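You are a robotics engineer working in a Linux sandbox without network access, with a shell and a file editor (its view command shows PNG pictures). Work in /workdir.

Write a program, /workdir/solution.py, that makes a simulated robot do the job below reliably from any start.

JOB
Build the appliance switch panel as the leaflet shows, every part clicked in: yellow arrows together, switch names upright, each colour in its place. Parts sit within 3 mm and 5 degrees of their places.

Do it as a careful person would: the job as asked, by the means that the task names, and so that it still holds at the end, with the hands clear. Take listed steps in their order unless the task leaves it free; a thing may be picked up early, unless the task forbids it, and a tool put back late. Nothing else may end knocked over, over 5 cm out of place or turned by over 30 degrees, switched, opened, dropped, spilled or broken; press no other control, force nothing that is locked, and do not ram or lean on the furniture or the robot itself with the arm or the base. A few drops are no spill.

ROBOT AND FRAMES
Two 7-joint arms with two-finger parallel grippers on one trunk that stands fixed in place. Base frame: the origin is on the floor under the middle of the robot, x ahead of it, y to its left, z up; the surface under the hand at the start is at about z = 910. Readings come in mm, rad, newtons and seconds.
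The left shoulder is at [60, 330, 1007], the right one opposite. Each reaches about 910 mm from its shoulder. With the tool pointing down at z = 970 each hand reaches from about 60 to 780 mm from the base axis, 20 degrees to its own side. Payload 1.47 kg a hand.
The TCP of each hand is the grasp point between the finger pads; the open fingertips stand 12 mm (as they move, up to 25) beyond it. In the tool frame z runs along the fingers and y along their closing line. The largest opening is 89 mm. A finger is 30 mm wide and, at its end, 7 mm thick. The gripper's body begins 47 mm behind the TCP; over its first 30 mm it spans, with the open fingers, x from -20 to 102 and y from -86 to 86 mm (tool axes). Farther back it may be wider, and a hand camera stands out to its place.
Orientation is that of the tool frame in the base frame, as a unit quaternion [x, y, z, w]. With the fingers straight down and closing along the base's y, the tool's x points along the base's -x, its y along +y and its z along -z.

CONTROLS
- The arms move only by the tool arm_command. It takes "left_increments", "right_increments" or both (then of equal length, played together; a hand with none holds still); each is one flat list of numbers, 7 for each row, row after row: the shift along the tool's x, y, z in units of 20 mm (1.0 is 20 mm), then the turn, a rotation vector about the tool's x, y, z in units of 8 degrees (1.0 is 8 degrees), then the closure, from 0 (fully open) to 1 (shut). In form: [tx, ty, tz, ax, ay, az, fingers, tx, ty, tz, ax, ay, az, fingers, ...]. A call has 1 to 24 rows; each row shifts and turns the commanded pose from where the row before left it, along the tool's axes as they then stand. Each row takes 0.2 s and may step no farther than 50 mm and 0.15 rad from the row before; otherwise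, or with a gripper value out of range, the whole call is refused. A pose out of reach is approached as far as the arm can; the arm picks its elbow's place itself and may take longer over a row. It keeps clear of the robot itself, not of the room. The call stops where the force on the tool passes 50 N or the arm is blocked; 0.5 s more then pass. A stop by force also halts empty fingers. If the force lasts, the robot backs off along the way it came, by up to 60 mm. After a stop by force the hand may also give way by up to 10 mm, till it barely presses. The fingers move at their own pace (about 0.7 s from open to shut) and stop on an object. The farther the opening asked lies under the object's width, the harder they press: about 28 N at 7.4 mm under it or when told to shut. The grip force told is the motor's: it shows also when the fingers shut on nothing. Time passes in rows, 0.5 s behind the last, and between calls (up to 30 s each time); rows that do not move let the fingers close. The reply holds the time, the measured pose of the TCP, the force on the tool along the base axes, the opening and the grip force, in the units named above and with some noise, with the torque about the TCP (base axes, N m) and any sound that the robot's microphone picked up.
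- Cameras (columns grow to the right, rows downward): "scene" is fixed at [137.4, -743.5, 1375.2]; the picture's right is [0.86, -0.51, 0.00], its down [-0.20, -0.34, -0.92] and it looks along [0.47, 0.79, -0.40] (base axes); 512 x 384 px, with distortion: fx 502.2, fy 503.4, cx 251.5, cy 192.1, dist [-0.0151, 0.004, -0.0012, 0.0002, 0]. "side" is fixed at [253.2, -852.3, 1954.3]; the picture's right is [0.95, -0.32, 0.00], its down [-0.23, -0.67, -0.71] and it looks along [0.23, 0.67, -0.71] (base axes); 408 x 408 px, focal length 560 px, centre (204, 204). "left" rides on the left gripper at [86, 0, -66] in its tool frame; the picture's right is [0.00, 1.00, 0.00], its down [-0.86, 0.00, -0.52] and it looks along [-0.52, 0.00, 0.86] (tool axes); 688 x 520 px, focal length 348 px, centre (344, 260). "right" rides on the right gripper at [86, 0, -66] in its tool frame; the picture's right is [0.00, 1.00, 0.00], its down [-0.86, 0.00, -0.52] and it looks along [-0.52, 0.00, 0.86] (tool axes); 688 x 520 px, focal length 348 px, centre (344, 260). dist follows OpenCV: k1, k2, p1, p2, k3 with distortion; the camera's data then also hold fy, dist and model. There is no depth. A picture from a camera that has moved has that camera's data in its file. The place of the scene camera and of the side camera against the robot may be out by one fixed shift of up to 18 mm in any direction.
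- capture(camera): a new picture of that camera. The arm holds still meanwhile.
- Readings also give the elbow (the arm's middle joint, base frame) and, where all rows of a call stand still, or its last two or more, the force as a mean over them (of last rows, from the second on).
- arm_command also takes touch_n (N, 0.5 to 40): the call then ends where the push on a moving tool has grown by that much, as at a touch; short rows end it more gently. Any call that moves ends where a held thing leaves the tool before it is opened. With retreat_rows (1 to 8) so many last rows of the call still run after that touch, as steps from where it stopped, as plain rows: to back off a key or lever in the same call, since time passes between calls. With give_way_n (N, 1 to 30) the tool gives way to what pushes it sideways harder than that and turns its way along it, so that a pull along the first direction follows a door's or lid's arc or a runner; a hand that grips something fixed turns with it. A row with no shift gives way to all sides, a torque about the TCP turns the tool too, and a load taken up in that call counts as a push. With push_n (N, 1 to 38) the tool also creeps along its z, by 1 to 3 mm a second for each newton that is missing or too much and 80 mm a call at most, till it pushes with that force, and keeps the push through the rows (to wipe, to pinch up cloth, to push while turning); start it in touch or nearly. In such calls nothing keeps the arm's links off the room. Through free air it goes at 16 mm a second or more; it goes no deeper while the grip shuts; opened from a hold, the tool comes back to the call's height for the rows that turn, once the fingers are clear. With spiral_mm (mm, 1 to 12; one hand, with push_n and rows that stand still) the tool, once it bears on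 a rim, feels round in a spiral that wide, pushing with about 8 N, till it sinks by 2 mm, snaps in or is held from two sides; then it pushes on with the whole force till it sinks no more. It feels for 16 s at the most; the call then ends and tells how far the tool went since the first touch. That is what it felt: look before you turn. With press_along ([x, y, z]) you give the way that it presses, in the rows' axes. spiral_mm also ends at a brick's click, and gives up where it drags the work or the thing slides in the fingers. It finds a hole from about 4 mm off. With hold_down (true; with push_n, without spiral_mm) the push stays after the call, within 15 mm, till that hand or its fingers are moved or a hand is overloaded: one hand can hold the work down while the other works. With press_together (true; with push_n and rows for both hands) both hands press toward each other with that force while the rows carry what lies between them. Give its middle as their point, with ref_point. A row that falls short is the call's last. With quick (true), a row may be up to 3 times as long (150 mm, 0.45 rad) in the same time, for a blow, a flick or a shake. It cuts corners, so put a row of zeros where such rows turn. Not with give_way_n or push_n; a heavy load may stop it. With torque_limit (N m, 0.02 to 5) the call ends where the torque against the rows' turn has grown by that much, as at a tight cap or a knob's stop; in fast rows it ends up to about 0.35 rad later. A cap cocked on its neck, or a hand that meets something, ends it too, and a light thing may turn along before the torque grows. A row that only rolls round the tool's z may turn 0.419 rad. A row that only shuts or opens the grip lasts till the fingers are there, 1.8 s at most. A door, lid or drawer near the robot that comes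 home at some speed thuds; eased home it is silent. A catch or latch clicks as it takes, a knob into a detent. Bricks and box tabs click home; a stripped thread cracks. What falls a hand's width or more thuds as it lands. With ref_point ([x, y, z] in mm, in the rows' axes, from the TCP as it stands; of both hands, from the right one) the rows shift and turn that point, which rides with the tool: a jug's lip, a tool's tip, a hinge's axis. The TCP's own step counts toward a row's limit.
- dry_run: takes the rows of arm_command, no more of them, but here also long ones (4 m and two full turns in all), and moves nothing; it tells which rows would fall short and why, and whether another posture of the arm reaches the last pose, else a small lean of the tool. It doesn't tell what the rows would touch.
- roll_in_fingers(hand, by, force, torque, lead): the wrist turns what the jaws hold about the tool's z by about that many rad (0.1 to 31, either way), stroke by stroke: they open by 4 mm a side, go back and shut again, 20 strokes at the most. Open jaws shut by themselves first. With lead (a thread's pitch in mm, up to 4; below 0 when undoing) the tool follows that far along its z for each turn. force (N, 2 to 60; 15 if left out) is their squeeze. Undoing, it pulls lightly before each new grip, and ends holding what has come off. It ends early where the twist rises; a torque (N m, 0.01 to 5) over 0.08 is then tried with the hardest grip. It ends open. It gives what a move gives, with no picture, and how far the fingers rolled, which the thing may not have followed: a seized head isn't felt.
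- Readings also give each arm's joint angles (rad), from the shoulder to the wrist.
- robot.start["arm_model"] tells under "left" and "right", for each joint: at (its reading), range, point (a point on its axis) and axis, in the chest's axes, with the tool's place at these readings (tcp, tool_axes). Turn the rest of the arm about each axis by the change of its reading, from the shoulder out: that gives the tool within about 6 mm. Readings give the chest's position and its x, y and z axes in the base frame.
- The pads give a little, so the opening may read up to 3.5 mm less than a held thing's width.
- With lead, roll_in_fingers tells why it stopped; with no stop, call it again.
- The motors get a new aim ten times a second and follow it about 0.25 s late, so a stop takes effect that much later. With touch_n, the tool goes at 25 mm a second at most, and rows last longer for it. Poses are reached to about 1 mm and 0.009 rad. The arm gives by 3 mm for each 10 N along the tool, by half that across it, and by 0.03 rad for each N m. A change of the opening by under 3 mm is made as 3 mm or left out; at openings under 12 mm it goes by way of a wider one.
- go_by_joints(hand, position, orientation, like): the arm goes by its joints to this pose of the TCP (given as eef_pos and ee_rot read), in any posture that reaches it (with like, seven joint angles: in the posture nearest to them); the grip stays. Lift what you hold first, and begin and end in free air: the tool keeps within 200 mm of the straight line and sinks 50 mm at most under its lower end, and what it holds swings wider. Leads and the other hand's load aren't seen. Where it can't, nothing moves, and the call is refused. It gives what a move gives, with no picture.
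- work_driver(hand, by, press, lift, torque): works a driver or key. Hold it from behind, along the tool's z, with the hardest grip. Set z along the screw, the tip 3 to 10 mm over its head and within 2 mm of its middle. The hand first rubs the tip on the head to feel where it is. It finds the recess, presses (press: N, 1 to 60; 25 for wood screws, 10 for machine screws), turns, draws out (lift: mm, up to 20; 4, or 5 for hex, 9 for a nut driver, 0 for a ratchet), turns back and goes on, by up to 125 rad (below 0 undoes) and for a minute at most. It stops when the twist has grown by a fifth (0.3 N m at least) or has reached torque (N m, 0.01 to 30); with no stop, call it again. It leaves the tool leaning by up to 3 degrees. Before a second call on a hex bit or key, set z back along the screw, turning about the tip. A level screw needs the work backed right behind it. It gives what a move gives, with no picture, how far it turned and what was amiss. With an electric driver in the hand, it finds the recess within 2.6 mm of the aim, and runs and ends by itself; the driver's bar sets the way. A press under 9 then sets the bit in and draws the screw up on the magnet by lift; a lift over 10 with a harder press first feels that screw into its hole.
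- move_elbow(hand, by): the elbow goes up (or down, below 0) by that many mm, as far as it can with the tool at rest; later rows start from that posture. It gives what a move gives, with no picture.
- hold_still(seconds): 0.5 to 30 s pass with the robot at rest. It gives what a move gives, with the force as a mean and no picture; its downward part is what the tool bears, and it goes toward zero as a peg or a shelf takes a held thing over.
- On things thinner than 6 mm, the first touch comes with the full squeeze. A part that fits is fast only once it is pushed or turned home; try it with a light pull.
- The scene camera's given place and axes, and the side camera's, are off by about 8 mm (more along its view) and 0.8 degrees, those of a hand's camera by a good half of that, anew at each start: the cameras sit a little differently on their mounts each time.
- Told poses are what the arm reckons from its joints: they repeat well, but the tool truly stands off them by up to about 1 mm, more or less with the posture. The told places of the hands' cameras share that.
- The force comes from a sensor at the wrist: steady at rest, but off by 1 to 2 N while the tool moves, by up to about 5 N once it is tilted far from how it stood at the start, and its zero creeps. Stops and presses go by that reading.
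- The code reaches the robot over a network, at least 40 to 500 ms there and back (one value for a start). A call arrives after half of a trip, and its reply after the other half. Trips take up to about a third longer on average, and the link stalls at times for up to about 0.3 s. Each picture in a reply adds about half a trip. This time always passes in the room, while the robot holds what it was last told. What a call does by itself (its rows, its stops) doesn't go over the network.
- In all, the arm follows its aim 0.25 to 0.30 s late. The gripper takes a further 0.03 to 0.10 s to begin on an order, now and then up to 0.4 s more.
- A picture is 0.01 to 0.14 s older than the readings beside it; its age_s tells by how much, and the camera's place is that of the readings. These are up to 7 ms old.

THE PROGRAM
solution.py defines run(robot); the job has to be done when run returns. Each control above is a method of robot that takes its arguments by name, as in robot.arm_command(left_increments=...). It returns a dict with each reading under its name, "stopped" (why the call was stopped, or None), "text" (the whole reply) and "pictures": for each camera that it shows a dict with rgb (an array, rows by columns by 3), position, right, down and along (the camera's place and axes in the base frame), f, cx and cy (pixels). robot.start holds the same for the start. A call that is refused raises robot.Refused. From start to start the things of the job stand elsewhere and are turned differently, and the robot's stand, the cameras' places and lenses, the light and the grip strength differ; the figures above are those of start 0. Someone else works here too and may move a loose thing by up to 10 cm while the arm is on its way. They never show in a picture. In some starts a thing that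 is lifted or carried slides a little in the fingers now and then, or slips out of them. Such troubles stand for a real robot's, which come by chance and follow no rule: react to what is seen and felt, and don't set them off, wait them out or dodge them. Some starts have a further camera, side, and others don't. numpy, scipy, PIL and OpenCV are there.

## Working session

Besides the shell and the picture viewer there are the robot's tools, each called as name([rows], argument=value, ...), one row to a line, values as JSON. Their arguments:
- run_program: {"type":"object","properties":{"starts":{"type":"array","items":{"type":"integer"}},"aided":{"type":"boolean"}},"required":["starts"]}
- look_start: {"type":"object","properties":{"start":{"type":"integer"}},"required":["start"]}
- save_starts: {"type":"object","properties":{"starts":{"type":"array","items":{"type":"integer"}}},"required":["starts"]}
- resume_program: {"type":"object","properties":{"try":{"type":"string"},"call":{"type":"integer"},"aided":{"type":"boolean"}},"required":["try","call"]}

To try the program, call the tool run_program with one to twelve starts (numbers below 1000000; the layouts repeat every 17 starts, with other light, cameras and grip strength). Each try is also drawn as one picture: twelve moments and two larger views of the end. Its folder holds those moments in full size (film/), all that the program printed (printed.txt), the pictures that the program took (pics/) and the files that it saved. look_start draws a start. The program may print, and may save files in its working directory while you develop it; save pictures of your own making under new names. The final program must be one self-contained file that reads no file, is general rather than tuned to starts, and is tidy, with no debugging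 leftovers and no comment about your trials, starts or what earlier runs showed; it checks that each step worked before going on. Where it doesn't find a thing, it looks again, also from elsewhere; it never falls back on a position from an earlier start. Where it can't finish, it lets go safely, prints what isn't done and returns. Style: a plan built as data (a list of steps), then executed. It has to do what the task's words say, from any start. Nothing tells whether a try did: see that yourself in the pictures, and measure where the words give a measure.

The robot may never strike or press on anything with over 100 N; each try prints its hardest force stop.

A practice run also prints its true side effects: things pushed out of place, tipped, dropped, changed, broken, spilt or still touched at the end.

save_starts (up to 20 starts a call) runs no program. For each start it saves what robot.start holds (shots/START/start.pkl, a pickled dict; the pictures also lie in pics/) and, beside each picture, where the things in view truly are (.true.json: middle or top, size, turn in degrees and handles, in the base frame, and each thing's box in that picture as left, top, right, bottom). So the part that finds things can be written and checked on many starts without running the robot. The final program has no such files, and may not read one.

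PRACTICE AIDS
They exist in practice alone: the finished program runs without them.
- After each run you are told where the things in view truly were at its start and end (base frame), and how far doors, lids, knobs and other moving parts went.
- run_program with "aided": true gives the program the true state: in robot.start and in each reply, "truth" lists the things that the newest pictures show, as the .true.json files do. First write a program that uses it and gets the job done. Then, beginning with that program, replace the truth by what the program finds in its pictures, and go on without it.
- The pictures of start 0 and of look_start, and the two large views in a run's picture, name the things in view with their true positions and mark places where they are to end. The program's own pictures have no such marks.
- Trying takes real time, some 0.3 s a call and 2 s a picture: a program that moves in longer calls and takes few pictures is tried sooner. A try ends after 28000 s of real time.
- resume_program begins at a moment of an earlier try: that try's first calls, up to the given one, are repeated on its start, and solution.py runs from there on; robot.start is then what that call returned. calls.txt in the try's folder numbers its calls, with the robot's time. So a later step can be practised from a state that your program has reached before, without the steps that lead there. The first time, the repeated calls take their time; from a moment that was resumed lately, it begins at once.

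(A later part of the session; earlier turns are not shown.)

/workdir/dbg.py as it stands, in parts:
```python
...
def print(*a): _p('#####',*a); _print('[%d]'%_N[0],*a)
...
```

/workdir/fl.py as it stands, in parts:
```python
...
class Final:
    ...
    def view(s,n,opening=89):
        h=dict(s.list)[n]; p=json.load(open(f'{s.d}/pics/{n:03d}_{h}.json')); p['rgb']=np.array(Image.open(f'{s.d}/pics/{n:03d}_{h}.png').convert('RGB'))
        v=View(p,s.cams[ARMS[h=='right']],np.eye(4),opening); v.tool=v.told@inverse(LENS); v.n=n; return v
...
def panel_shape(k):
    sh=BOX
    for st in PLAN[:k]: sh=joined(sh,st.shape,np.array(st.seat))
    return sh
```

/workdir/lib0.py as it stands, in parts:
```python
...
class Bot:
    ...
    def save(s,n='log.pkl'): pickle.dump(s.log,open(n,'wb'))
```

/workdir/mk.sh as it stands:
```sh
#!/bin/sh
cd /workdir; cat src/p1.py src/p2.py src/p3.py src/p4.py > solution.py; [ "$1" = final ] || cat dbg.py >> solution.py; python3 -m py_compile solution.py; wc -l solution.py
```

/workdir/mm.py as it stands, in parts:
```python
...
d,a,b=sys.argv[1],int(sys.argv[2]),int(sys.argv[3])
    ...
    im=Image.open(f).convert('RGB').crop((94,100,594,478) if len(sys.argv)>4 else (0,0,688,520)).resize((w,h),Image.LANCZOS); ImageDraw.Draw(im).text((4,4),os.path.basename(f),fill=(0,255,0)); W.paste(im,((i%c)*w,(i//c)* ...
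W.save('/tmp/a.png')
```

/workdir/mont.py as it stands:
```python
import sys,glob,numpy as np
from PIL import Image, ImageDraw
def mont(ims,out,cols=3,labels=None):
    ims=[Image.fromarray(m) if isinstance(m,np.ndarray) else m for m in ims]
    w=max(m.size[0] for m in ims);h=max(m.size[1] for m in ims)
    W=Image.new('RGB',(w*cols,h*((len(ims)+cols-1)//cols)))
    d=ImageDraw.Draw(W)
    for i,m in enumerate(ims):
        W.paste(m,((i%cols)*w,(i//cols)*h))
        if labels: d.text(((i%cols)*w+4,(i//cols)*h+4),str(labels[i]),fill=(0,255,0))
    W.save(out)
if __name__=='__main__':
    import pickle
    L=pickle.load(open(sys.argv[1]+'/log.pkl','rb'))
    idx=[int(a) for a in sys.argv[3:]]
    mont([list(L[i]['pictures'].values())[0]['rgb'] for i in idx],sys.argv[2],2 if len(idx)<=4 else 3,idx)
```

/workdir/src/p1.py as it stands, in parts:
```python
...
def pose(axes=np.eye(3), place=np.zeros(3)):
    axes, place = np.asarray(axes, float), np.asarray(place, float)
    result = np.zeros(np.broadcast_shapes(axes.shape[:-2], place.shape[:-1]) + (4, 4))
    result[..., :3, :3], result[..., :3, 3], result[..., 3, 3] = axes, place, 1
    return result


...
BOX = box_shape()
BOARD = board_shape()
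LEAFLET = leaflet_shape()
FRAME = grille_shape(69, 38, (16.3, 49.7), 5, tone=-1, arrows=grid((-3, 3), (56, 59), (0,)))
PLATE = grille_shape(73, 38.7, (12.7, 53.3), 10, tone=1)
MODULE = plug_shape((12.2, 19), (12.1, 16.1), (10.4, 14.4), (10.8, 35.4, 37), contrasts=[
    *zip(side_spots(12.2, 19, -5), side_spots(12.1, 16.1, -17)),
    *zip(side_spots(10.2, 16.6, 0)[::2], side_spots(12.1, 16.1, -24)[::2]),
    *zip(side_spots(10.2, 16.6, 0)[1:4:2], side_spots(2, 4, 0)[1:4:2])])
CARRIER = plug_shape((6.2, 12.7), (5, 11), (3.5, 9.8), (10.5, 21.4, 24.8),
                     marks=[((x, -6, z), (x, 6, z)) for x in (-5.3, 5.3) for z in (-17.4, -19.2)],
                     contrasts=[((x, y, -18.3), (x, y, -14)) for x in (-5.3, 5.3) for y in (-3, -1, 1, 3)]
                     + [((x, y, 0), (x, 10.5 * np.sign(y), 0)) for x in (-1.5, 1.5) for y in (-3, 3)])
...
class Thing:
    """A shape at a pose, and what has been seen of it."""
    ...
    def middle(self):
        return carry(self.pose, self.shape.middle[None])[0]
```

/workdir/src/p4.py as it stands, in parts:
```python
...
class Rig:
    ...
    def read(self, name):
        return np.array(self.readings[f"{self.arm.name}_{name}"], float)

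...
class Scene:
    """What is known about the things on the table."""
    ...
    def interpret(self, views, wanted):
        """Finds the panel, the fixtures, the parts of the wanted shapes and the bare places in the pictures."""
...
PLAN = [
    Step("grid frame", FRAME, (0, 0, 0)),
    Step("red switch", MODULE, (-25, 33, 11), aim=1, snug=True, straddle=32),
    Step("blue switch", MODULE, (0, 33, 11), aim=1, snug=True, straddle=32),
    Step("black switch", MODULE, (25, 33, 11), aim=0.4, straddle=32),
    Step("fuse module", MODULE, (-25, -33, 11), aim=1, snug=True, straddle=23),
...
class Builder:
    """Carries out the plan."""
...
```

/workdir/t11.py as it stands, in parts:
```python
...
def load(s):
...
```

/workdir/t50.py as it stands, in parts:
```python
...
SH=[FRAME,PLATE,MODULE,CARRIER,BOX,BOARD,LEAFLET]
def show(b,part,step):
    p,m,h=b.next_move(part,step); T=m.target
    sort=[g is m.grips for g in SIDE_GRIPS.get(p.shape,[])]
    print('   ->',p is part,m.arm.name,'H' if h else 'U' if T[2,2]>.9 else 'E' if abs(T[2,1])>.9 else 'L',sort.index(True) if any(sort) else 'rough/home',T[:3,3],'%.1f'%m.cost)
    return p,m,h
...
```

```bash
cd /workdir; export OMP_NUM_THREADS=1 OPENBLAS_NUM_THREADS=1; cat runs/035_start112/printed.txt; grep -n capture runs/035_start112/calls.txt | tail -70 | cut -c1-70 | awk '{printf "%s | ", $1" "$2" "$3" "$4} END{print ""}'; cat t36.py; cat t23.py; cat rl.py | head -30
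```

```text
The grid frame is clicked in.
Setback: the part slipped out of the fingers.
Setback: the part is not where it was.
Setback: the part slipped out of the fingers.
Setback: the red switch does not go in.
Setback: the part slipped out of the fingers.
Setback: the part slipped out of the fingers.
Setback: the red switch is not to be seen.
Setback: the red switch is not to be seen.
Setback: the red switch is not to be seen.
Setback: the red switch is not to be seen.
Setback: the red switch is not to be seen.
Not done: red switch, blue switch, black switch, fuse module, fuse module, fuse module, face plate, brown fuse carrier, black fuse carrier, red fuse carrier.
1617:1617 2979.1 s capture | 1621:1621 2985.3 s capture | 1624:1624 2989.6 s capture | 1626:1626 2991.9 s capture | 1629:1629 2995.7 s capture | 1632:1632 2999.7 s capture | 1634:1634 3002.2 s capture | 1637:1637 3006.5 s capture | 1641:1641 3014.0 s capture | 1643:1643 3016.9 s capture | 1647:1647 3044.8 s capture | 1650:1650 3049.7 s capture | 1654:1654 3055.6 s capture | 1656:1656 3064.4 s capture | 1659:1659 3069.0 s capture | 1663:1663 3076.7 s capture | 1666:1666 3087.2 s capture | 1670:1670 3095.9 s capture | 1675:1675 3104.8 s capture | 1679:1679 3112.1 s capture | 1683:1683 3118.4 s capture | 1688:1688 3126.4 s capture | 1694:1694 3140.3 s capture | 1699:1699 3150.8 s capture | 1704:1704 3159.9 s capture | 1707:1707 3165.2 s capture | 1711:1711 3171.8 s capture | 1713:1713 3174.6 s capture | 1716:1716 3178.7 s capture | 1720:1720 3185.2 s capture | 1723:1723 3189.6 s capture | 1727:1727 3195.8 s capture | 1730:1730 3199.8 s capture | 1732:1732 3202.7 s capture | 1734:1734 3205.0 s capture | 1737:1737 3210.1 s capture | 1740:1740 3213.8 s capture | 1743:1743 3218.1 s capture | 1747:1747 3225.5 s capture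 | 1749:1749 3228.4 s capture | 1753:1753 3236.0 s capture | 1755:1755 3238.7 s capture | 1758:1758 3242.8 s capture | 1761:1761 3247.7 s capture | 1764:1764 3252.0 s capture | 1767:1767 3256.8 s capture | 1770:1770 3260.8 s capture | 1772:1772 3263.1 s capture | 1774:1774 3265.5 s capture | 1777:1777 3269.6 s capture | 1779:1779 3272.3 s capture | 1782:1782 3276.5 s capture | 1786:1786 3284.1 s capture | 1788:1788 3287.1 s capture | 1790:1790 3314.5 s capture | 1792:1792 3318.4 s capture | 1795:1795 3322.7 s capture | 1798:1798 3333.3 s capture | 1800:1800 3335.6 s capture | 1803:1803 3340.2 s capture | 1808:1808 3356.7 s capture | 1812:1812 3365.5 s capture | 1816:1816 3372.3 s capture | 1821:1821 3380.3 s capture | 1827:1827 3393.7 s capture | 1832:1832 3404.1 s capture | 1836:1836 3412.4 s capture | 1840:1840 3419.6 s capture | 1845:1845 3428.7 s capture | 1848:1848 3433.2 s capture | 
from fl import *
d=sys.argv[1]
R=Final(d); V=[R.view(n) for n,h in R.list[:24]]
for c in R.cams.values(): learn_wood(c,[v for v in V if v.camera is c])
class G: cameras=R.cams
S=Scene(G,list(PLAN)); S.interpret(V,[x.shape for x in PLAN])
print('panel',S.panel.pose[:3,3],heading(S.panel.pose),len(S.spots))
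for p in S.loose: print(p.name,p.middle,p.pose[:3,2],p.sure)
SH=[FRAME,PLATE,MODULE,CARRIER,BOX,BOARD,LEAFLET]
pickle.dump(([(SH.index(t.shape),t.pose,t.name) for t in [S.panel]+S.fixtures+S.loose],S.spots,[(c.mount,c.wood_tint,c.wood_light) for c in R.cams.values()]),open(f'/tmp/scene_{d}.pkl','wb'))
# survey regression: small parts found vs truth
import time,sys,pickle
import rl; from rl import *
from z1 import truths,survey
def views_for(s):
    if s.isdigit():
        cams={a:Camera() for a in ARMS}; L=survey(int(s)); V=[]
        for l in L[2:11]+L[12:21]+L[:2]:
            h,p=list(l['pictures'].items())[0]; st=l['state']
            V.append(View(p,cams[ARMS[h=='right']],pose(Rotation.from_quat(st[h+'_ee_rot']).as_matrix(),st[h+'_eef_pos']),st[h+'_opening']))
        for c in cams.values(): learn_wood(c,[v for v in V if v.camera is c])
        return cams,V,truths(L)
    R=Run(s); V=[R.view(i) for i in range(20)]; T={}
    for c in R.cams.values(): c.mount=np.eye(4)
    for v in V:
        for t in v.truth: T[t['name']+str(tuple(np.round(np.array(t['centre'])/9)))]=t
    return {a:R.cams[a.name] for a in ARMS},V,T
_b=blobs; NB=[]
def bl(*a,**k):
    r=_b(*a,**k); NB.append(len(r)); return r
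rl.blobs=bl
SC=[]; _f=find_small
def fs(*a):
    r=_f(*a); SC.append(float(r[1])); return r
rl.find_small=fs
for s in sys.argv[1:]:
    t0=time.time(); cams,V,T=views_for(s); NB.clear(); SC.clear()
    class G: cameras=cams
    S=Scene(G,list(PLAN)); S.interpret(V,[x.shape for x in PLAN]); out=[]
    for k,t in T.items():
        if 'module' in k or 'carrier' in k:
            p=min(S.loose[2:],key=lambda p:length(p.middle-t['centre'])); d=length(p.middle-t['centre']); tilt=np.degrees(np.arccos(np.clip(p.pose[2,2],-1,1)))
            if d>4 or abs(tilt-t['tilt'])>12 or (p.name and p.name not in k): out.append('%s d %.0f tilt %.0f/%d %s'%(k[:18],d,tilt,t['tilt'],p.name))
    import resource; print('MB',resource.getrusage(0).ru_maxrss//1024,[(p.name[:3],round(float(p.redness),2)) for p in S.loose if p.redness]); sc=sorted([round(x,2) for x in SC]); print(s,[x for x in sc if 0.52<x<0.85],len(S.loose),'spots',len(S.spots),int((S.spots[:,2]>915).sum()),'of',len(level_spots(S.fixtures[0])),'blobs',NB,'%.0fs'%(time.time()-t0),out,flush=True)
import time,sys,pickle,glob,json
exec(''.join(open(f'src/p{i}.py').read() for i in(1,2,3,4)))
from PIL import Image
from mont import mont
np.set_printoptions(precision=1,suppress=True,linewidth=200)
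class Run:
    def __init__(s,n):
        s.d=glob.glob('runs/%03d_*'%n if isinstance(n,int) else 'runs/'+n)[0]; s.pics,s.state=pickle.load(open(s.d+'/pics.pkl','rb'))[:2]
        s.cams={}
        for i,h in enumerate(('left','right')):
            c=s.cams[h]=Camera(); c.mount=s.state[0][0][i]; c.wood_tint,c.wood_light=s.state[0][1][i]
        s.files=[(np.array(json.load(open(f))['position']),f[:-5]+'.png') for f in sorted(glob.glob(s.d+'/pics/*.json')) if 'true' not in f and ('left' in f or 'right' in f)]
    def view(s,n):
        p=s.pics[n]; T=p['told']; c=[(abs(i-n-2),f) for i,(q,f) in enumerate(s.files) if length(q-T[:3,3])<0.06]; f=min(c)[1]
        v=View(dict(rgb=np.array(Image.open(f).convert('RGB')),position=T[:3,3],right=T[:3,0],down=T[:3,1],along=T[:3,2],f=347.5,cx=344,cy=260),s.cams[p['hand']],p['tool'],p['opening']); v.truth=p['truth']; v.n=n; v.info=p; return v
def draw(v,things):
    im=v.rgb.copy()
    for t,col in zip(things,((0,255,0),(255,0,255),(0,200,255))*9):
        P=carry(t.pose,t.shape.points); ok=~v.hidden(P,things)
        for q in v.project(P)[ok]: cv2.circle(im,(int(q[0]*8),int(q[1]*8)),9,col,-1,cv2.LINE_AA,3)
    return im
```

```bash
cd /workdir; export OMP_NUM_THREADS=1 OPENBLAS_NUM_THREADS=1; cat > t51.py <<'E'
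exec(open('t50.py').read().split("th,spots")[0])
th,spots,cams=pickle.load(open('/tmp/scene_035_start110_428.pkl','rb')); th=[Thing(SH[i],p,n) for i,p,n in th]
b=Builder.__new__(Builder); b.scene=sc=Scene(None,list(PLAN[1:])); sc.panel,sc.fixtures,sc.loose,sc.spots=th[0],th[1:3],th[3:],spots; sc.panel.shape=panel_shape(1)
for p in sc.loose: print(p.name,p.middle,p.pose[:3,2])
for part in [p for p in sc.loose if p.shape is MODULE]:
    part.sure=True; was=part.pose; print(part.name)
    for i in range(5):
        p,m,h=show(b,part,PLAN[1])
        if h: break
        p.pose=m.target
    part.pose=was
E
timeout 500 python3 t51.py
```

```text
face plate [ 548.1 -246.7  937.5] [0. 0. 1.]
fuse module [ 738.  -220.5  927.6] [-0.7 -0.7  0.2]
 [ 582.3 -450.4  922.3] [-0.5 -0.9 -0. ]
fuse module [ 674.3 -178.1  937.5] [-0.  0.  1.]
fuse module [508.7 177.3 937.6] [ 0.1 -0.   1. ]
blue switch [654.1 127.  937.4] [-0.  0.  1.]
black switch [650.2 187.  937. ] [-0. -0.  1.]
red fuse carrier [519.  428.8 915.2] [ 0.7  0.7 -0. ]
black fuse carrier [517.1 397.3 916.3] [ 0.2 -1.   0.2]
brown fuse carrier [589.9 391.6 917.5] [ 1.  -0.   0.1]
fuse module
   -> True right U 0 [406.7 -75.4 946.8] 3.0
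   -> True left H rough/home [ 620.9    5.3 1014.5] 1.2

   -> True right U 0 [406.7 -75.4 946.8] 3.1
   -> True left H rough/home [ 620.9    5.3 1014.5] 1.2
fuse module
   -> True right U 0 [406.7 -75.4 946.8] 2.6
   -> True left H rough/home [ 620.9    5.3 1014.5] 1.2
fuse module
   -> True left H rough/home [ 620.9    5.3 1014.5] 1.2
blue switch
   -> True left H rough/home [ 620.9    5.3 1014.5] 1.2
black switch
   -> True left H rough/home [ 620.9    5.3 1014.5] 1.2
```

```bash
cd /workdir; export OMP_NUM_THREADS=1 OPENBLAS_NUM_THREADS=1; python3 - <<'E'
from fl import *
R=Final('035_start112'); L=[n for n,h in R.list]; print(L[-140:]); print([h[0] for n,h in R.list][-140:])
E
grep -n "" runs/035_start112/calls.txt | sed -n '1846,1860p' | cut -c1-100
```

```text
[1455, 1459, 1464, 1470, 1475, 1480, 1483, 1488, 1490, 1493, 1497, 1500, 1502, 1505, 1507, 1509, 1512, 1514, 1517, 1521, 1523, 1528, 1530, 1533, 1537, 1540, 1544, 1547, 1549, 1551, 1554, 1556, 1559, 1563, 1565, 1569, 1572, 1576, 1580, 1582, 1585, 1589, 1594, 1598, 1602, 1606, 1610, 1615, 1621, 1626, 1631, 1634, 1639, 1641, 1644, 1648, 1651, 1653, 1656, 1658, 1660, 1663, 1665, 1668, 1672, 1677, 1681, 1683, 1686, 1690, 1693, 1697, 1700, 1702, 1705, 1708, 1710, 1713, 1717, 1719, 1723, 1726, 1730, 1732, 1735, 1739, 1742, 1746, 1751, 1756, 1760, 1765, 1771, 1776, 1781, 1784, 1788, 1790, 1793, 1797, 1800, 1804, 1807, 1809, 1811, 1814, 1817, 1820, 1824, 1826, 1830, 1832, 1835, 1838, 1841, 1844, 1847, 1849, 1851, 1854, 1856, 1860, 1864, 1866, 1868, 1870, 1873, 1876, 1878, 1881, 1886, 1890, 1894, 1899, 1905, 1910, 1914, 1918, 1923, 1926]
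['r', 'r', 'r', 'r', 'r', 'l', 'l', 'l', 'l', 'l', 'l', 'l', 'l', 'l', 'l', 'l', 'l', 'l', 'l', 'l', 'l', 'r', 'r', 'r', 'r', 'r', 'r', 'r', 'r', 'r', 'r', 'r', 'r', 'r', 'r', 'r', 'r', 'r', 'r', 'r', 'r', 'r', 'r', 'r', 'r', 'r', 'r', 'r', 'r', 'r', 'l', 'l', 'l', 'l', 'l', 'l', 'l', 'l', 'l', 'l', 'l', 'l', 'l', 'l', 'l', 'l', 'r', 'r', 'r', 'r', 'r', 'r', 'r', 'r', 'r', 'r', 'r', 'r', 'r', 'r', 'r', 'r', 'r', 'r', 'r', 'r', 'r', 'r', 'r', 'r', 'r', 'r', 'r', 'r', 'l', 'l', 'l', 'l', 'l', 'l', 'l', 'l', 'l', 'l', 'l', 'l', 'l', 'l', 'l', 'l', 'r', 'r', 'r', 'r', 'r', 'r', 'r', 'r', 'r', 'r', 'r', 'r', 'r', 'r', 'r', 'r', 'r', 'r', 'r', 'r', 'r', 'r', 'r', 'r', 'r', 'r', 'r', 'r', 'l', 'l']
1846:1846 3430.1 s go_by_joints
1847:1847 3432.8 s go_by_joints
1848:1848 3433.2 s capture
1849:1849 3435.4 s arm_command
1850:1850 3437.9 s go_by_joints
1851:1851 3440.4 s go_by_joints
```

```bash
cd /workdir; export OMP_NUM_THREADS=1 OPENBLAS_NUM_THREADS=1; cat > t52.py <<'E'
from fl import *
d='035_start112'; SH=[FRAME,PLATE,MODULE,CARRIER,BOX,BOARD,LEAFLET]
R=Final(d); L=[n for n,h in R.list]
for k in (-30,-58,-86):
    th,spots,cams=pickle.load(open(f'/tmp/scene_{d}.pkl','rb')); th=[Thing(SH[i],p,n) for i,p,n in th]
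    for c,x in zip(R.cams.values(),cams): c.mount,c.wood_tint,c.wood_light=x
    class G: cameras=R.cams
    sc=Scene(G,list(PLAN[1:])); sc.panel,sc.fixtures,sc.loose,sc.spots=th[0],th[1:3],[t for t in th[3:] if t.shape is not FRAME],spots
    sc.panel.shape=panel_shape(1)
    V=[R.view(n) for n in L[k:k+28]]; t0=time.time()
    sc.interpret(V,[x.shape for x in PLAN[1:]])
    print(k,'%.0f'%(time.time()-t0),[(p.name[:5],p.middle.round().tolist()) for p in sc.loose])
E
timeout 500 python3 t52.py
```

```text
-30 27 [('face ', [504.0, -221.0, 938.0]), ('blue ', [718.0, 158.0, 933.0]), ('fuse ', [684.0, -178.0, 933.0]), ('fuse ', [597.0, -356.0, 933.0]), ('fuse ', [512.0, 205.0, 939.0]), ('black', [688.0, 16.0, 933.0]), ('', [592.0, 693.0, 931.0]), ('red f', [653.0, 379.0, 917.0]), ('black', [623.0, 287.0, 927.0])]
-58 63 [('face ', [514.0, 15.0, 999.0]), ('blue ', [718.0, 158.0, 932.0]), ('fuse ', [597.0, -356.0, 933.0]), ('black', [688.0, 16.0, 932.0]), ('fuse ', [685.0, -178.0, 932.0]), ('fuse ', [512.0, 205.0, 940.0]), ('', [597.0, 708.0, 932.0]), ('red f', [656.0, 379.0, 917.0]), ('black', [623.0, 287.0, 928.0]), ('brown', [635.0, 358.0, 917.0])]
-86 23 [('face ', [504.0, -221.0, 938.0]), ('blue ', [717.0, 157.0, 932.0]), ('', [598.0, 708.0, 932.0]), ('fuse ', [511.0, 204.0, 937.0]), ('fuse ', [684.0, -178.0, 933.0]), ('', [598.0, -357.0, 932.0]), ('', [687.0, 17.0, 932.0]), ('red f', [656.0, 379.0, 917.0]), ('brown', [635.0, 359.0, 917.0]), ('black', [624.0, 286.0, 926.0])]
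```

```bash
cd /workdir; export OMP_NUM_THREADS=1 OPENBLAS_NUM_THREADS=1; for r in 035_start108 035_start109 035_start111 035_start113 035_start114 035_start115; do echo $r; timeout 200 python3 t36.py $r | cut -c1-90; done 2>&1
```

```text
035_start108
panel [ 536.9   68.  1003.9] -175.06512287469704 327
grid frame [556.9 260.  935.3] [-0.  0.  1.] False
face plate [ 556.2 -165.5  937.8] [0. 0. 1.] False
black switch [748.1 211.7 927.9] [-0.5 -0.8  0.1] False
red switch [720.9 300.6 932.1] [-0.9  0.5 -0. ] False
 [727.7 -51.9 932. ] [ 0.9 -0.4  0. ] False
 [ 660.9 -151.3  931.9] [ 1.  -0.2  0. ] False
 [662.4 -91.5 932.2] [1.  0.3 0. ] False
 [ 710.5 -196.3  932. ] [ 0.7 -0.7  0. ] False
red fuse carrier [601.1 428.6 917.3] [0.9 0.4 0.2] False
black fuse carrier [500.4 436.5 916. ] [ 1.  -0.2  0.1] False
brown fuse carrier [679.2 366.2 926.8] [ 0.9  0.3 -0. ] False
035_start109
panel [ 590.8  -19.5 1004.4] 165.55786976452316 325
grid frame [544.  204.9 935.5] [-0.  0.  1.] False
face plate [ 532.6 -220.1  937.7] [-0.  0.  1.] False
blue switch [737.6 162.7 927.7] [-0.9 -0.5  0.2] False
 [544.3 397.  922.9] [ 0.8 -0.6  0. ] False
fuse module [ 721.1 -220.9  928.1] [-0.1  1.   0.1] False
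black switch [674.  201.4 938.1] [-0. -0.  1.] False
 [ 548.3 -328.2  931.9] [ 1.  0. -0.] False
fuse module [ 664.4 -163.5  937.5] [-0.  0.  1.] False
red fuse carrier [576.9 301.2 926.5] [-1.  -0.1  0. ] False
black fuse carrier [672.3 397.8 917.8] [-0.1  1.   0.2] False
brown fuse carrier [699.1 319.9 926.9] [ 0.1 -1.  -0. ] False
035_start111
panel [ 515.2  -52.  1003.2] 172.70854932672157 318
grid frame [561.3 154.2 935.3] [-0. -0.  1.] False
face plate [ 548.1 -271.3  937. ] [ 0. -0.  1.] False
 [712.1 297.3 931.6] [-0.5 -0.9 -0. ] False
 [717.2 -51.7 930.9] [ 0.3  1.  -0. ] False
 [ 719.8 -110.1  930.5] [ 0.9 -0.4  0. ] False
fuse module [ 653.2 -157.2  930.7] [ 0. -1.  0.] False
fuse module [ 735.9 -344.9  926.2] [-0.2  1.   0. ] False
 [ 698.2 -213.2  930.6] [ 0.9 -0.3  0. ] False
red fuse carrier [627.7 341.  916.8] [0.5 0.9 0.1] False
brown fuse carrier [548.7 356.3 917. ] [0.8 0.6 0.2] False
black fuse carrier [655.3 199.6 926.2] [ 1.   0.  -0.1] False
035_start113
panel [ 522.4   66.  1004.5] -83.56605618392848 318
grid frame [474.3 271.4 935.7] [-0. -0.  1.] False
face plate [ 522.2 -150.3  938.1] [-0.  0.  1.] False
 [619.5 405.7 931.9] [-0.6  0.8 -0. ] False
 [651.8 237.3 931.8] [-0.1  1.  -0. ] False
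 [ 599.7 -261.3  932.8] [-0.7 -0.7  0. ] False
 [658.1  60.1 932.1] [ 0.7 -0.7  0. ] False
blue switch [650.4 165.  931.8] [-0.8  0.7  0. ] False
 [674.6 -54.1 933.4] [1.  0.3 0. ] False
red fuse carrier [521.9 481.8 918.8] [-0.8  0.6  0.2] False
brown fuse carrier [619.  522.2 917.4] [ 1.  -0.   0.1] False
black fuse carrier [512.4 371.  926.8] [0.7 0.7 0.1] False
035_start114
panel [ 577.7   45.5 1004. ] -87.4972518789306 321
grid frame [543.5 254.1 935.2] [-0.  0.  1.] False
face plate [ 562.2 -170.4  937.2] [ 0. -0.  1.] False
red switch [721.3 423.  926.5] [-0.5 -0.8  0.3] False
 [ 669.9 -174.2  931.2] [ 0.1 -1.   0. ] False
blue switch [709.7 126.1 931.5] [-0.9  0.4  0. ] False
 [694.  263.7 931.2] [ 0.6 -0.8  0. ] False
 [ 711.4 -282.   931. ] [0.5 0.8 0. ] False
 [ 729.4 -144.   931.3] [ 0.4 -0.9  0. ] False
red fuse carrier [711.5 340.1 925.6] [ 0.1  1.  -0. ] False
brown fuse carrier [535.9 423.1 916.5] [-0.2 -1.   0.1] False
black fuse carrier [541.6 477.7 915.2] [-0.8 -0.6  0.1] False
035_start115
panel [ 581.4  100.7 1004.2] -89.98300439328685 325
grid frame [556.7 310.6 936. ] [-0.  0.  1.] False
face plate [ 556.6 -115.   936.9] [ 0. -0.  1.] False
fuse module [742.1  33.3 928.4] [-0.9  0.   0.4] False
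 [715.3  94.1 931.9] [ 1.  -0.3 -0. ] False
red switch [743.7 382.8 929.2] [-0.7 -0.7  0.2] False
blue switch [698.  245.2 932.2] [-1.  -0.1  0. ] False
 [716.  170.8 932.3] [ 0.7 -0.7  0. ] False
 [ 653.3 -272.6  929. ] [1.  0.3 0.1] False
red fuse carrier [573.6 518.8 917.9] [-0.   1.   0.2] False
black fuse carrier [681.9 429.1 927.1] [0.1 1.  0. ] False
brown fuse carrier [722.5 474.2 917.9] [0.  1.  0.1] False
```

```bash
cd /workdir; export OMP_NUM_THREADS=1 OPENBLAS_NUM_THREADS=1; sed -i 's/(-30,-58,-86)/(-44,-88,-133)/' t52.py; timeout 500 python3 t52.py; awk 'length>120{print FILENAME": "FNR}' src/*.py; python3 -m pyflakes --version 2>/dev/null; ./mk.sh final; python3 - <<'E'
import ast,re,collections
s=open('/workdir/solution.py').read(); t=ast.parse(s)
names=set()
for n in ast.walk(t):
    if isinstance(n,(ast.FunctionDef,ast.ClassDef)): names.add(n.name)
    if isinstance(n,ast.Name) and isinstance(n.ctx,ast.Store): names.add(n.id)
    if isinstance(n,ast.alias): names.add(n.asname or n.name)
    if isinstance(n,ast.arg): names.add(n.arg)
print([n for n in names if len(re.findall(r'\b'+re.escape(n)+r'\b',s))<2])
E
```

```text
-44 22 [('face ', [504.0, -221.0, 938.0]), ('blue ', [718.0, 157.0, 931.0]), ('fuse ', [684.0, -178.0, 933.0]), ('', [597.0, 708.0, 933.0]), ('', [687.0, 17.0, 932.0]), ('fuse ', [511.0, 204.0, 937.0]), ('', [597.0, -357.0, 932.0]), ('red f', [656.0, 380.0, 917.0]), ('brown', [635.0, 358.0, 917.0]), ('black', [624.0, 286.0, 926.0])]
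-88 19 [('face ', [504.0, -221.0, 938.0]), ('blue ', [717.0, 157.0, 932.0]), ('fuse ', [511.0, 205.0, 937.0]), ('', [598.0, 708.0, 932.0]), ('fuse ', [684.0, -178.0, 933.0]), ('', [598.0, -357.0, 932.0]), ('', [688.0, 17.0, 933.0]), ('red f', [656.0, 379.0, 917.0]), ('brown', [635.0, 358.0, 917.0]), ('black', [624.0, 286.0, 926.0])]
-133 22 [('face ', [503.0, -221.0, 938.0]), ('blue ', [717.0, 157.0, 932.0]), ('fuse ', [511.0, 204.0, 938.0]), ('', [687.0, 17.0, 933.0]), ('fuse ', [684.0, -178.0, 933.0]), ('', [597.0, 708.0, 932.0]), ('', [598.0, -358.0, 932.0]), ('red f', [656.0, 379.0, 917.0]), ('brown', [635.0, 359.0, 917.0]), ('black', [624.0, 286.0, 926.0])]
1783 solution.py
['run', '_edges', '_shade', '_clear', '_yellow', '_foreign', '_light']
```

```bash
cd /workdir; export OMP_NUM_THREADS=1 OPENBLAS_NUM_THREADS=1; timeout 570 python3 fz.py rt 260 480 > fz3.txt 2>&1; wc -l fz3.txt; grep '!!!' fz3.txt; cut -d' ' -f1 fz3.txt | sort | uniq -c; rm -rf src_v8; cp -r src src_v8; md5sum solution.py
```

```text
220 fz3.txt
     37 n1
     88 n2
     92 n3
      3 n4
f3c1f57f856ba8f4097ab36cc99e31a0  solution.py
```

run_program(starts=[5,9], aided=true)

```text
start 5: the program ran to its end; ended at 2252 s after 1458 calls; force stops 0; side effects: none; picture: runs/036_start5/film.png
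truly, at the start (base frame, mm): back box block middle [473.0, -68.0, 961.0], turned 92.0 degrees; grid frame middle [556.0, 160.0, 935.0], turned -90.0 degrees; red switch module middle [618.0, 356.0, 922.0], turned 167.0 degrees; blue switch module middle [665.0, 53.0, 931.0], turned -97.0 degrees; black switch module middle [738.0, -141.0, 930.0], turned 1.0 degrees; fuse module middle [711.0, -70.0, 931.0], turned 180.0 degrees; fuse module middle [698.0, -256.0, 931.0], turned 127.0 degrees; fuse module middle [748.0, -402.0, 927.0], turned -4.0 degrees; face plate middle [556.0, -265.0, 938.0], turned -90.0 degrees; brown fuse carrier middle [516.0, 362.0, 917.0], turned 144.0 degrees; black fuse carrier middle [661.0, 324.0, 917.0], turned -165.0 degrees; red fuse carrier middle [745.0, 289.0, 921.0], turned -9.0 degrees; switch parts board middle [596.0, -50.0, 921.0], turned -90.0 degrees
truly, at the end (base frame, mm): back box block middle [478.0, -65.0, 961.0], turned 89.0 degrees; grid frame middle [478.0, -65.0, 1002.0], turned 89.0 degrees; red switch module middle [445.0, -89.0, 998.0], turned 89.0 degrees; blue switch module middle [445.0, -64.0, 998.0], turned 89.0 degrees; black switch module middle [446.0, -39.0, 998.0], turned 89.0 degrees; fuse module middle [511.0, -66.0, 997.0], turned -91.0 degrees; fuse module middle [511.0, -91.0, 997.0], turned -91.0 degrees; fuse module middle [508.0, -41.0, 1021.0], turned -88.0 degrees; face plate middle [556.0, -265.0, 938.0], turned -90.0 degrees; brown fuse carrier middle [516.0, 362.0, 917.0], turned 144.0 degrees; black fuse carrier middle [661.0, 324.0, 917.0], turned -165.0 degrees; red fuse carrier middle [746.0, 289.0, 921.0], turned -8.0 degrees
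The grid frame is clicked in.
The red switch is clicked in.
The blue switch is clicked in.
The black switch is clicked in.
Setback: the part slipped out of the fingers.
The fuse module is clicked in.
Setback: the part slipped out of the fingers.
The fuse module is clicked in.
Setback: the part slipped out of the fingers.
Setback: the fuse module is not to be seen.
Setback: the fuse module is not to be seen.
Setback: the fuse module is not to be seen.
Setback: the fuse module is not to be seen.
Setback: the fuse module is not to be seen.
Setback: the fuse module is not to be seen.
Setback: the fuse module is not to be seen.
Setback: the fuse module is not to be seen.
Not done: fuse module, face plate, brown fuse carrier, black fuse carrier, red fuse carrier.

start 9: the program ran to its end; ended at 1694 s after 864 calls; force stops 0; side effects: none; picture: runs/036_start9/film.png
truly, at the start (base frame, mm): back box block middle [515.0, -51.0, 961.0], turned 173.0 degrees; grid frame middle [561.0, 154.0, 935.0], turned -92.0 degrees; red switch module middle [711.0, 296.0, 931.0], turned 63.0 degrees; blue switch module middle [721.0, -110.0, 931.0], turned 152.0 degrees; black switch module middle [717.0, -49.0, 931.0], turned -104.0 degrees; fuse module middle [699.0, -212.0, 931.0], turned 161.0 degrees; fuse module middle [653.0, -156.0, 931.0], turned 92.0 degrees; fuse module middle [737.0, -344.0, 927.0], turned -2.0 degrees; face plate middle [549.0, -270.0, 938.0], turned -92.0 degrees; brown fuse carrier middle [549.0, 357.0, 917.0], turned -144.0 degrees; black fuse carrier middle [655.0, 200.0, 926.0], turned -176.0 degrees; red fuse carrier middle [627.0, 341.0, 917.0], turned -118.0 degrees; switch parts board middle [595.0, -57.0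, 921.0], turned -92.0 degrees
truly, at the end (base frame, mm): back box block middle [519.0, -47.0, 961.0], turned 170.0 degrees; grid frame middle [519.0, -47.0, 1002.0], turned 170.0 degrees; red switch module middle [538.0, -84.0, 998.0], turned 170.0 degrees; blue switch module middle [513.0, -80.0, 998.0], turned 170.0 degrees; black switch module middle [489.0, -76.0, 998.0], turned 170.0 degrees; fuse module middle [524.0, -15.0, 997.0], turned -9.0 degrees; fuse module middle [549.0, -19.0, 997.0], turned -9.0 degrees; fuse module middle [500.0, -11.0, 997.0], turned -10.0 degrees; face plate middle [519.0, -47.0, 1009.0], turned -10.0 degrees; brown fuse carrier middle [549.0, -19.0, 1014.0], turned -7.0 degrees; black fuse carrier middle [524.0, -15.0, 1014.0], turned -7.0 degrees; red fuse carrier middle [500.0, -11.0, 1014.0], turned -12.0 degrees
The grid frame is clicked in.
The red switch is clicked in.
The blue switch is clicked in.
The black switch is clicked in.
The fuse module is clicked in.
The fuse module is clicked in.
The fuse module is clicked in.
The face plate is clicked in.
The brown fuse carrier is clicked in.
The black fuse carrier is clicked in.
The red fuse carrier is clicked in.
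The panel is built.
```

```bash
cd /workdir; md5sum solution.py; ls runs/036_start5 runs/036_start5/film; wc -l runs/036_start5/calls.txt; python3 - <<'E'
from fl import *
R=Final('036_start5'); print(len(R.list)); print(' '.join('%d%s'%(n,h[0]) for n,h in R.list))
E
```

```text
f3c1f57f856ba8f4097ab36cc99e31a0  solution.py
runs/036_start5:
calls.txt
film
film.png
pics
printed.txt
solution.py

runs/036_start5/film:
00_0s.png
01_48s.png
02_123s.png
03_205s.png
04_324s.png
05_501s.png
06_804s.png
07_997s.png
08_1232s.png
09_1528s.png
10_1904s.png
11_2252s.png
1458 runs/036_start5/calls.txt
419
5r 8r 12r 16r 19r 21r 24r 27r 30r 33r 38r 41r 47l 51l 54l 58l 61l 64l 66l 70l 72l 76l 81l 83l 86l 88l 91l 94l 100l 109l 131l 133l 137l 148l 154l 160l 163l 174l 191l 194l 197l 206l 212l 217l 221l 231l 251l 256r 260r 271r 276r 282r 289l 297l 316r 319r 322r 330r 335r 339r 347r 356r 361r 367r 370r 382r 385r 388r 392r 395r 399r 402r 404r 406r 410r 412r 415r 419r 423r 428l 431l 434l 438l 441l 445l 448l 450l 452l 455l 457l 461l 465l 467l 475r 477r 481r 488r 508r 510r 513r 525r 527r 530r 533r 536r 539r 542r 544r 546r 549r 551r 555r 559r 561r 566l 568l 571l 574l 577l 580l 583l 585l 588l 591l 594l 597l 601l 603l 609l 611l 616l 625l 630l 635l 640l 647l 664r 666r 673r 682r 687r 691r 698l 707l 712l 717l 721l 731l 733l 735l 738l 742l 745l 748l 750l 752l 755l 758l 761l 765l 767l 772r 774r 777r 780r 783r 786r 790r 792r 794r 797r 799r 802r 806r 808r 810r 813r 816r 820r 822r 826r 830r 832r 835r 838r 841r 844r 847r 849r 851r 854r 856r 859r 863r 865r 870l 872l 875l 878l 881l 884l 887l 889l 891l 894l 896l 899l 903l 905l 908l 910l 914l 916l 918l 922r 926r 928r 931r 935r 938r 942r 945r 947r 949r 952r 954r 958r 962r 964r 969l 971l 974l 978l 981l 985l 988l 990l 992l 995l 997l 1000l 1004l 1006l 1009l 1011l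 1015l 1017l 1019l 1023r 1027r 1029r 1032r 1035r 1038r 1041r 1044r 1046r 1048r 1051r 1053r 1056r 1060r 1062r 1068l 1070l 1072l 1075l 1078l 1081l 1084l 1086l 1088l 1091l 1095l 1098l 1102l 1104l 1107l 1109l 1112l 1115l 1117l 1121r 1125r 1127r 1129r 1132r 1135r 1138r 1141r 1143r 1145r 1148r 1150r 1153r 1157r 1159r 1164l 1166l 1168l 1171l 1174l 1177l 1181l 1183l 1185l 1188l 1191l 1194l 1198l 1200l 1202l 1204l 1208l 1212l 1214l 1219r 1226r 1228r 1231r 1234r 1237r 1240r 1243r 1245r 1247r 1250r 1252r 1255r 1259r 1261r 1266l 1268l 1270l 1273l 1276l 1279l 1282l 1284l 1286l 1289l 1292l 1295l 1299l 1301l 1304l 1307l 1310l 1312l 1314l 1318r 1322r 1324r 1327r 1331r 1334r 1338r 1341r 1343r 1345r 1348r 1350r 1353r 1357r 1359r 1366l 1368l 1371l 1376l 1379l 1383l 1386l 1388l 1390l 1393l 1395l 1398l 1402l 1404l 1408l 1410l 1414l 1419l 1424r 1427r 1430r 1432r 1436r 1439r 1442r 1445r 1448r 1450r 1452r 1455r 1457r 1460r 1464r 1466r 1471l 1473l 1475l 1478l 1481l 1484l 1487l 1489l 1491l 1494l 1498l 1501l 1505l 1507l 1509l 1512l 1516l 1518l 1520l 1524r
```

View /workdir/runs/036_start5/film.png

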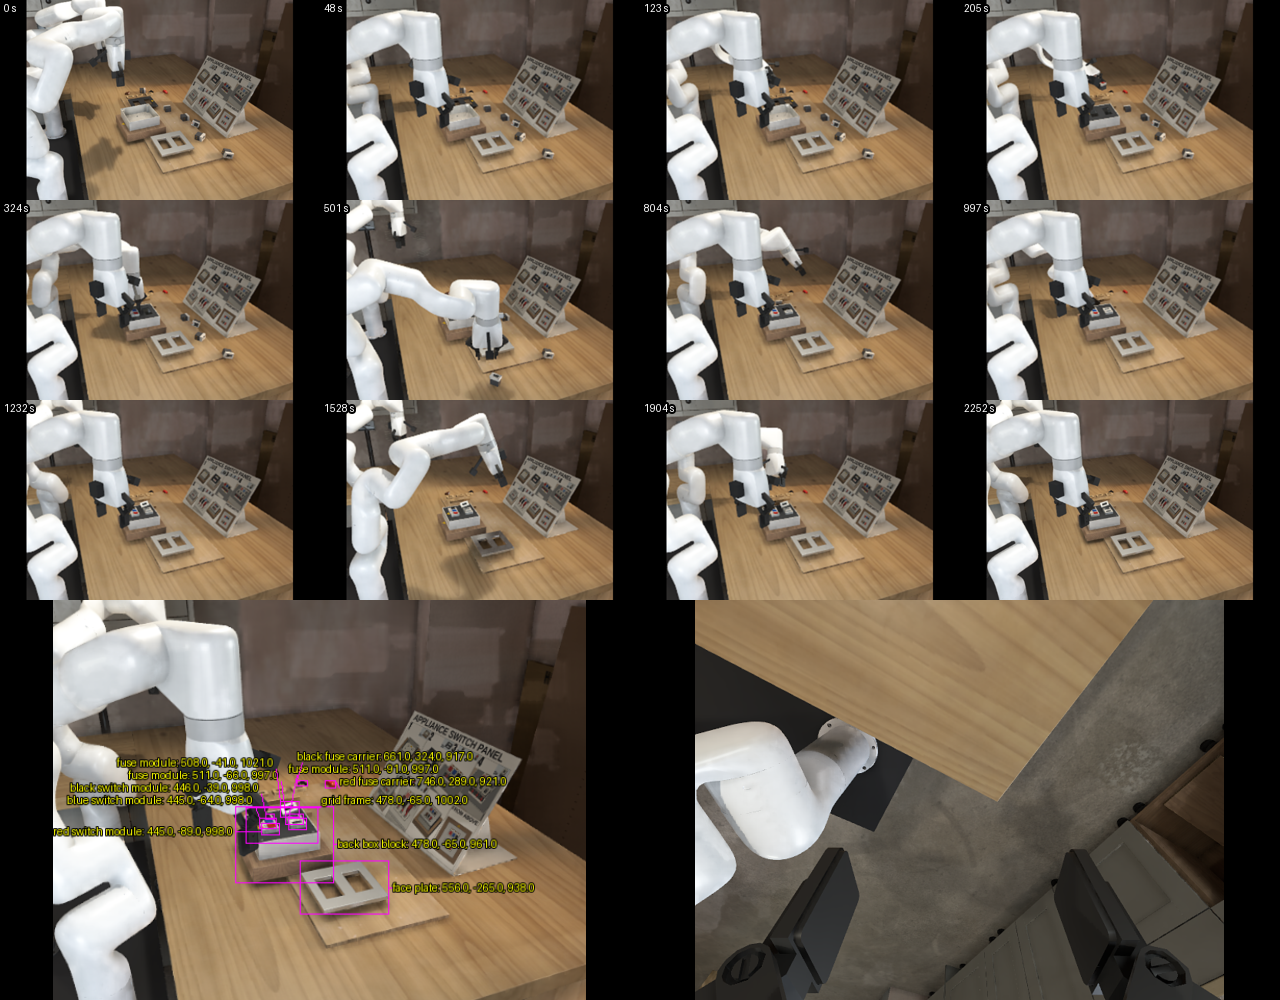

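```bash
cd /workdir; cat mm.py; python3 - <<'E'
from fl import *
R=Final('036_start5'); d=dict(R.list)
ns=[673,682,687,691,698,707,712,717,721,731,810,813,816,820,908,910]
ims=[]
for n in ns:
    im=np.array(Image.open(f'{R.d}/pics/{n:03d}_{d[n]}.png').convert('RGB')); im=cv2.resize(im,(430,325),interpolation=cv2.INTER_AREA); cv2.putText(im,str(n),(5,20),0,.7,(255,255,0),2); ims.append(im)
Image.fromarray(np.vstack([np.hstack(ims[i:i+4]) for i in range(0,16,4)])).save('/tmp/a.png')
E
sed -n '670,705p' runs/036_start5/calls.txt | tr '\n' '|'
```

```text
import sys,glob,os
from PIL import Image,ImageDraw
d,a,b=sys.argv[1],int(sys.argv[2]),int(sys.argv[3])
L=sorted([(int(os.path.basename(f).split('_')[0]),f) for f in glob.glob(f'runs/{d}/pics/*.png')]); L=[x for x in L if a<=x[0]<=b][:24]
c=4 if len(L)<=16 else 6; w=1600//c; h=w*520//688
W=Image.new('RGB',(c*w,h*((len(L)+c-1)//c)))
for i,(n,f) in enumerate(L):
    im=Image.open(f).convert('RGB').crop((94,100,594,478) if len(sys.argv)>4 else (0,0,688,520)).resize((w,h),Image.LANCZOS); ImageDraw.Draw(im).text((4,4),os.path.basename(f),fill=(0,255,0)); W.paste(im,((i%c)*w,(i//c)*h))
W.save('/tmp/a.png')
670 1027.4 s arm_command|671 1028.6 s arm_command|672 1030.0 s arm_command|673 1031.9 s go_by_joints|674 1034.2 s go_by_joints|675 1035.5 s arm_command|676 1037.3 s arm_command|677 1039.7 s go_by_joints|678 1039.8 s capture|679 1041.6 s go_by_joints|680 1041.7 s capture|681 1043.5 s go_by_joints|682 1043.6 s capture|683 1045.4 s go_by_joints|684 1047.1 s go_by_joints|685 1047.2 s capture|686 1049.1 s go_by_joints|687 1050.9 s go_by_joints|688 1051.0 s capture|689 1052.6 s go_by_joints|690 1054.1 s go_by_joints|691 1054.2 s capture|692 1056.4 s go_by_joints|693 1057.9 s go_by_joints|694 1057.9 s capture|695 1059.5 s go_by_joints|696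 1059.5 s capture|697 1061.2 s go_by_joints|698 1061.2 s capture|699 1063.7 s go_by_joints|700 1065.4 s go_by_joints|701 1065.5 s capture|702 1067.0 s go_by_joints|703 1068.5 s go_by_joints|704 1068.6 s capture|705 1070.5 s go_by_joints|
```

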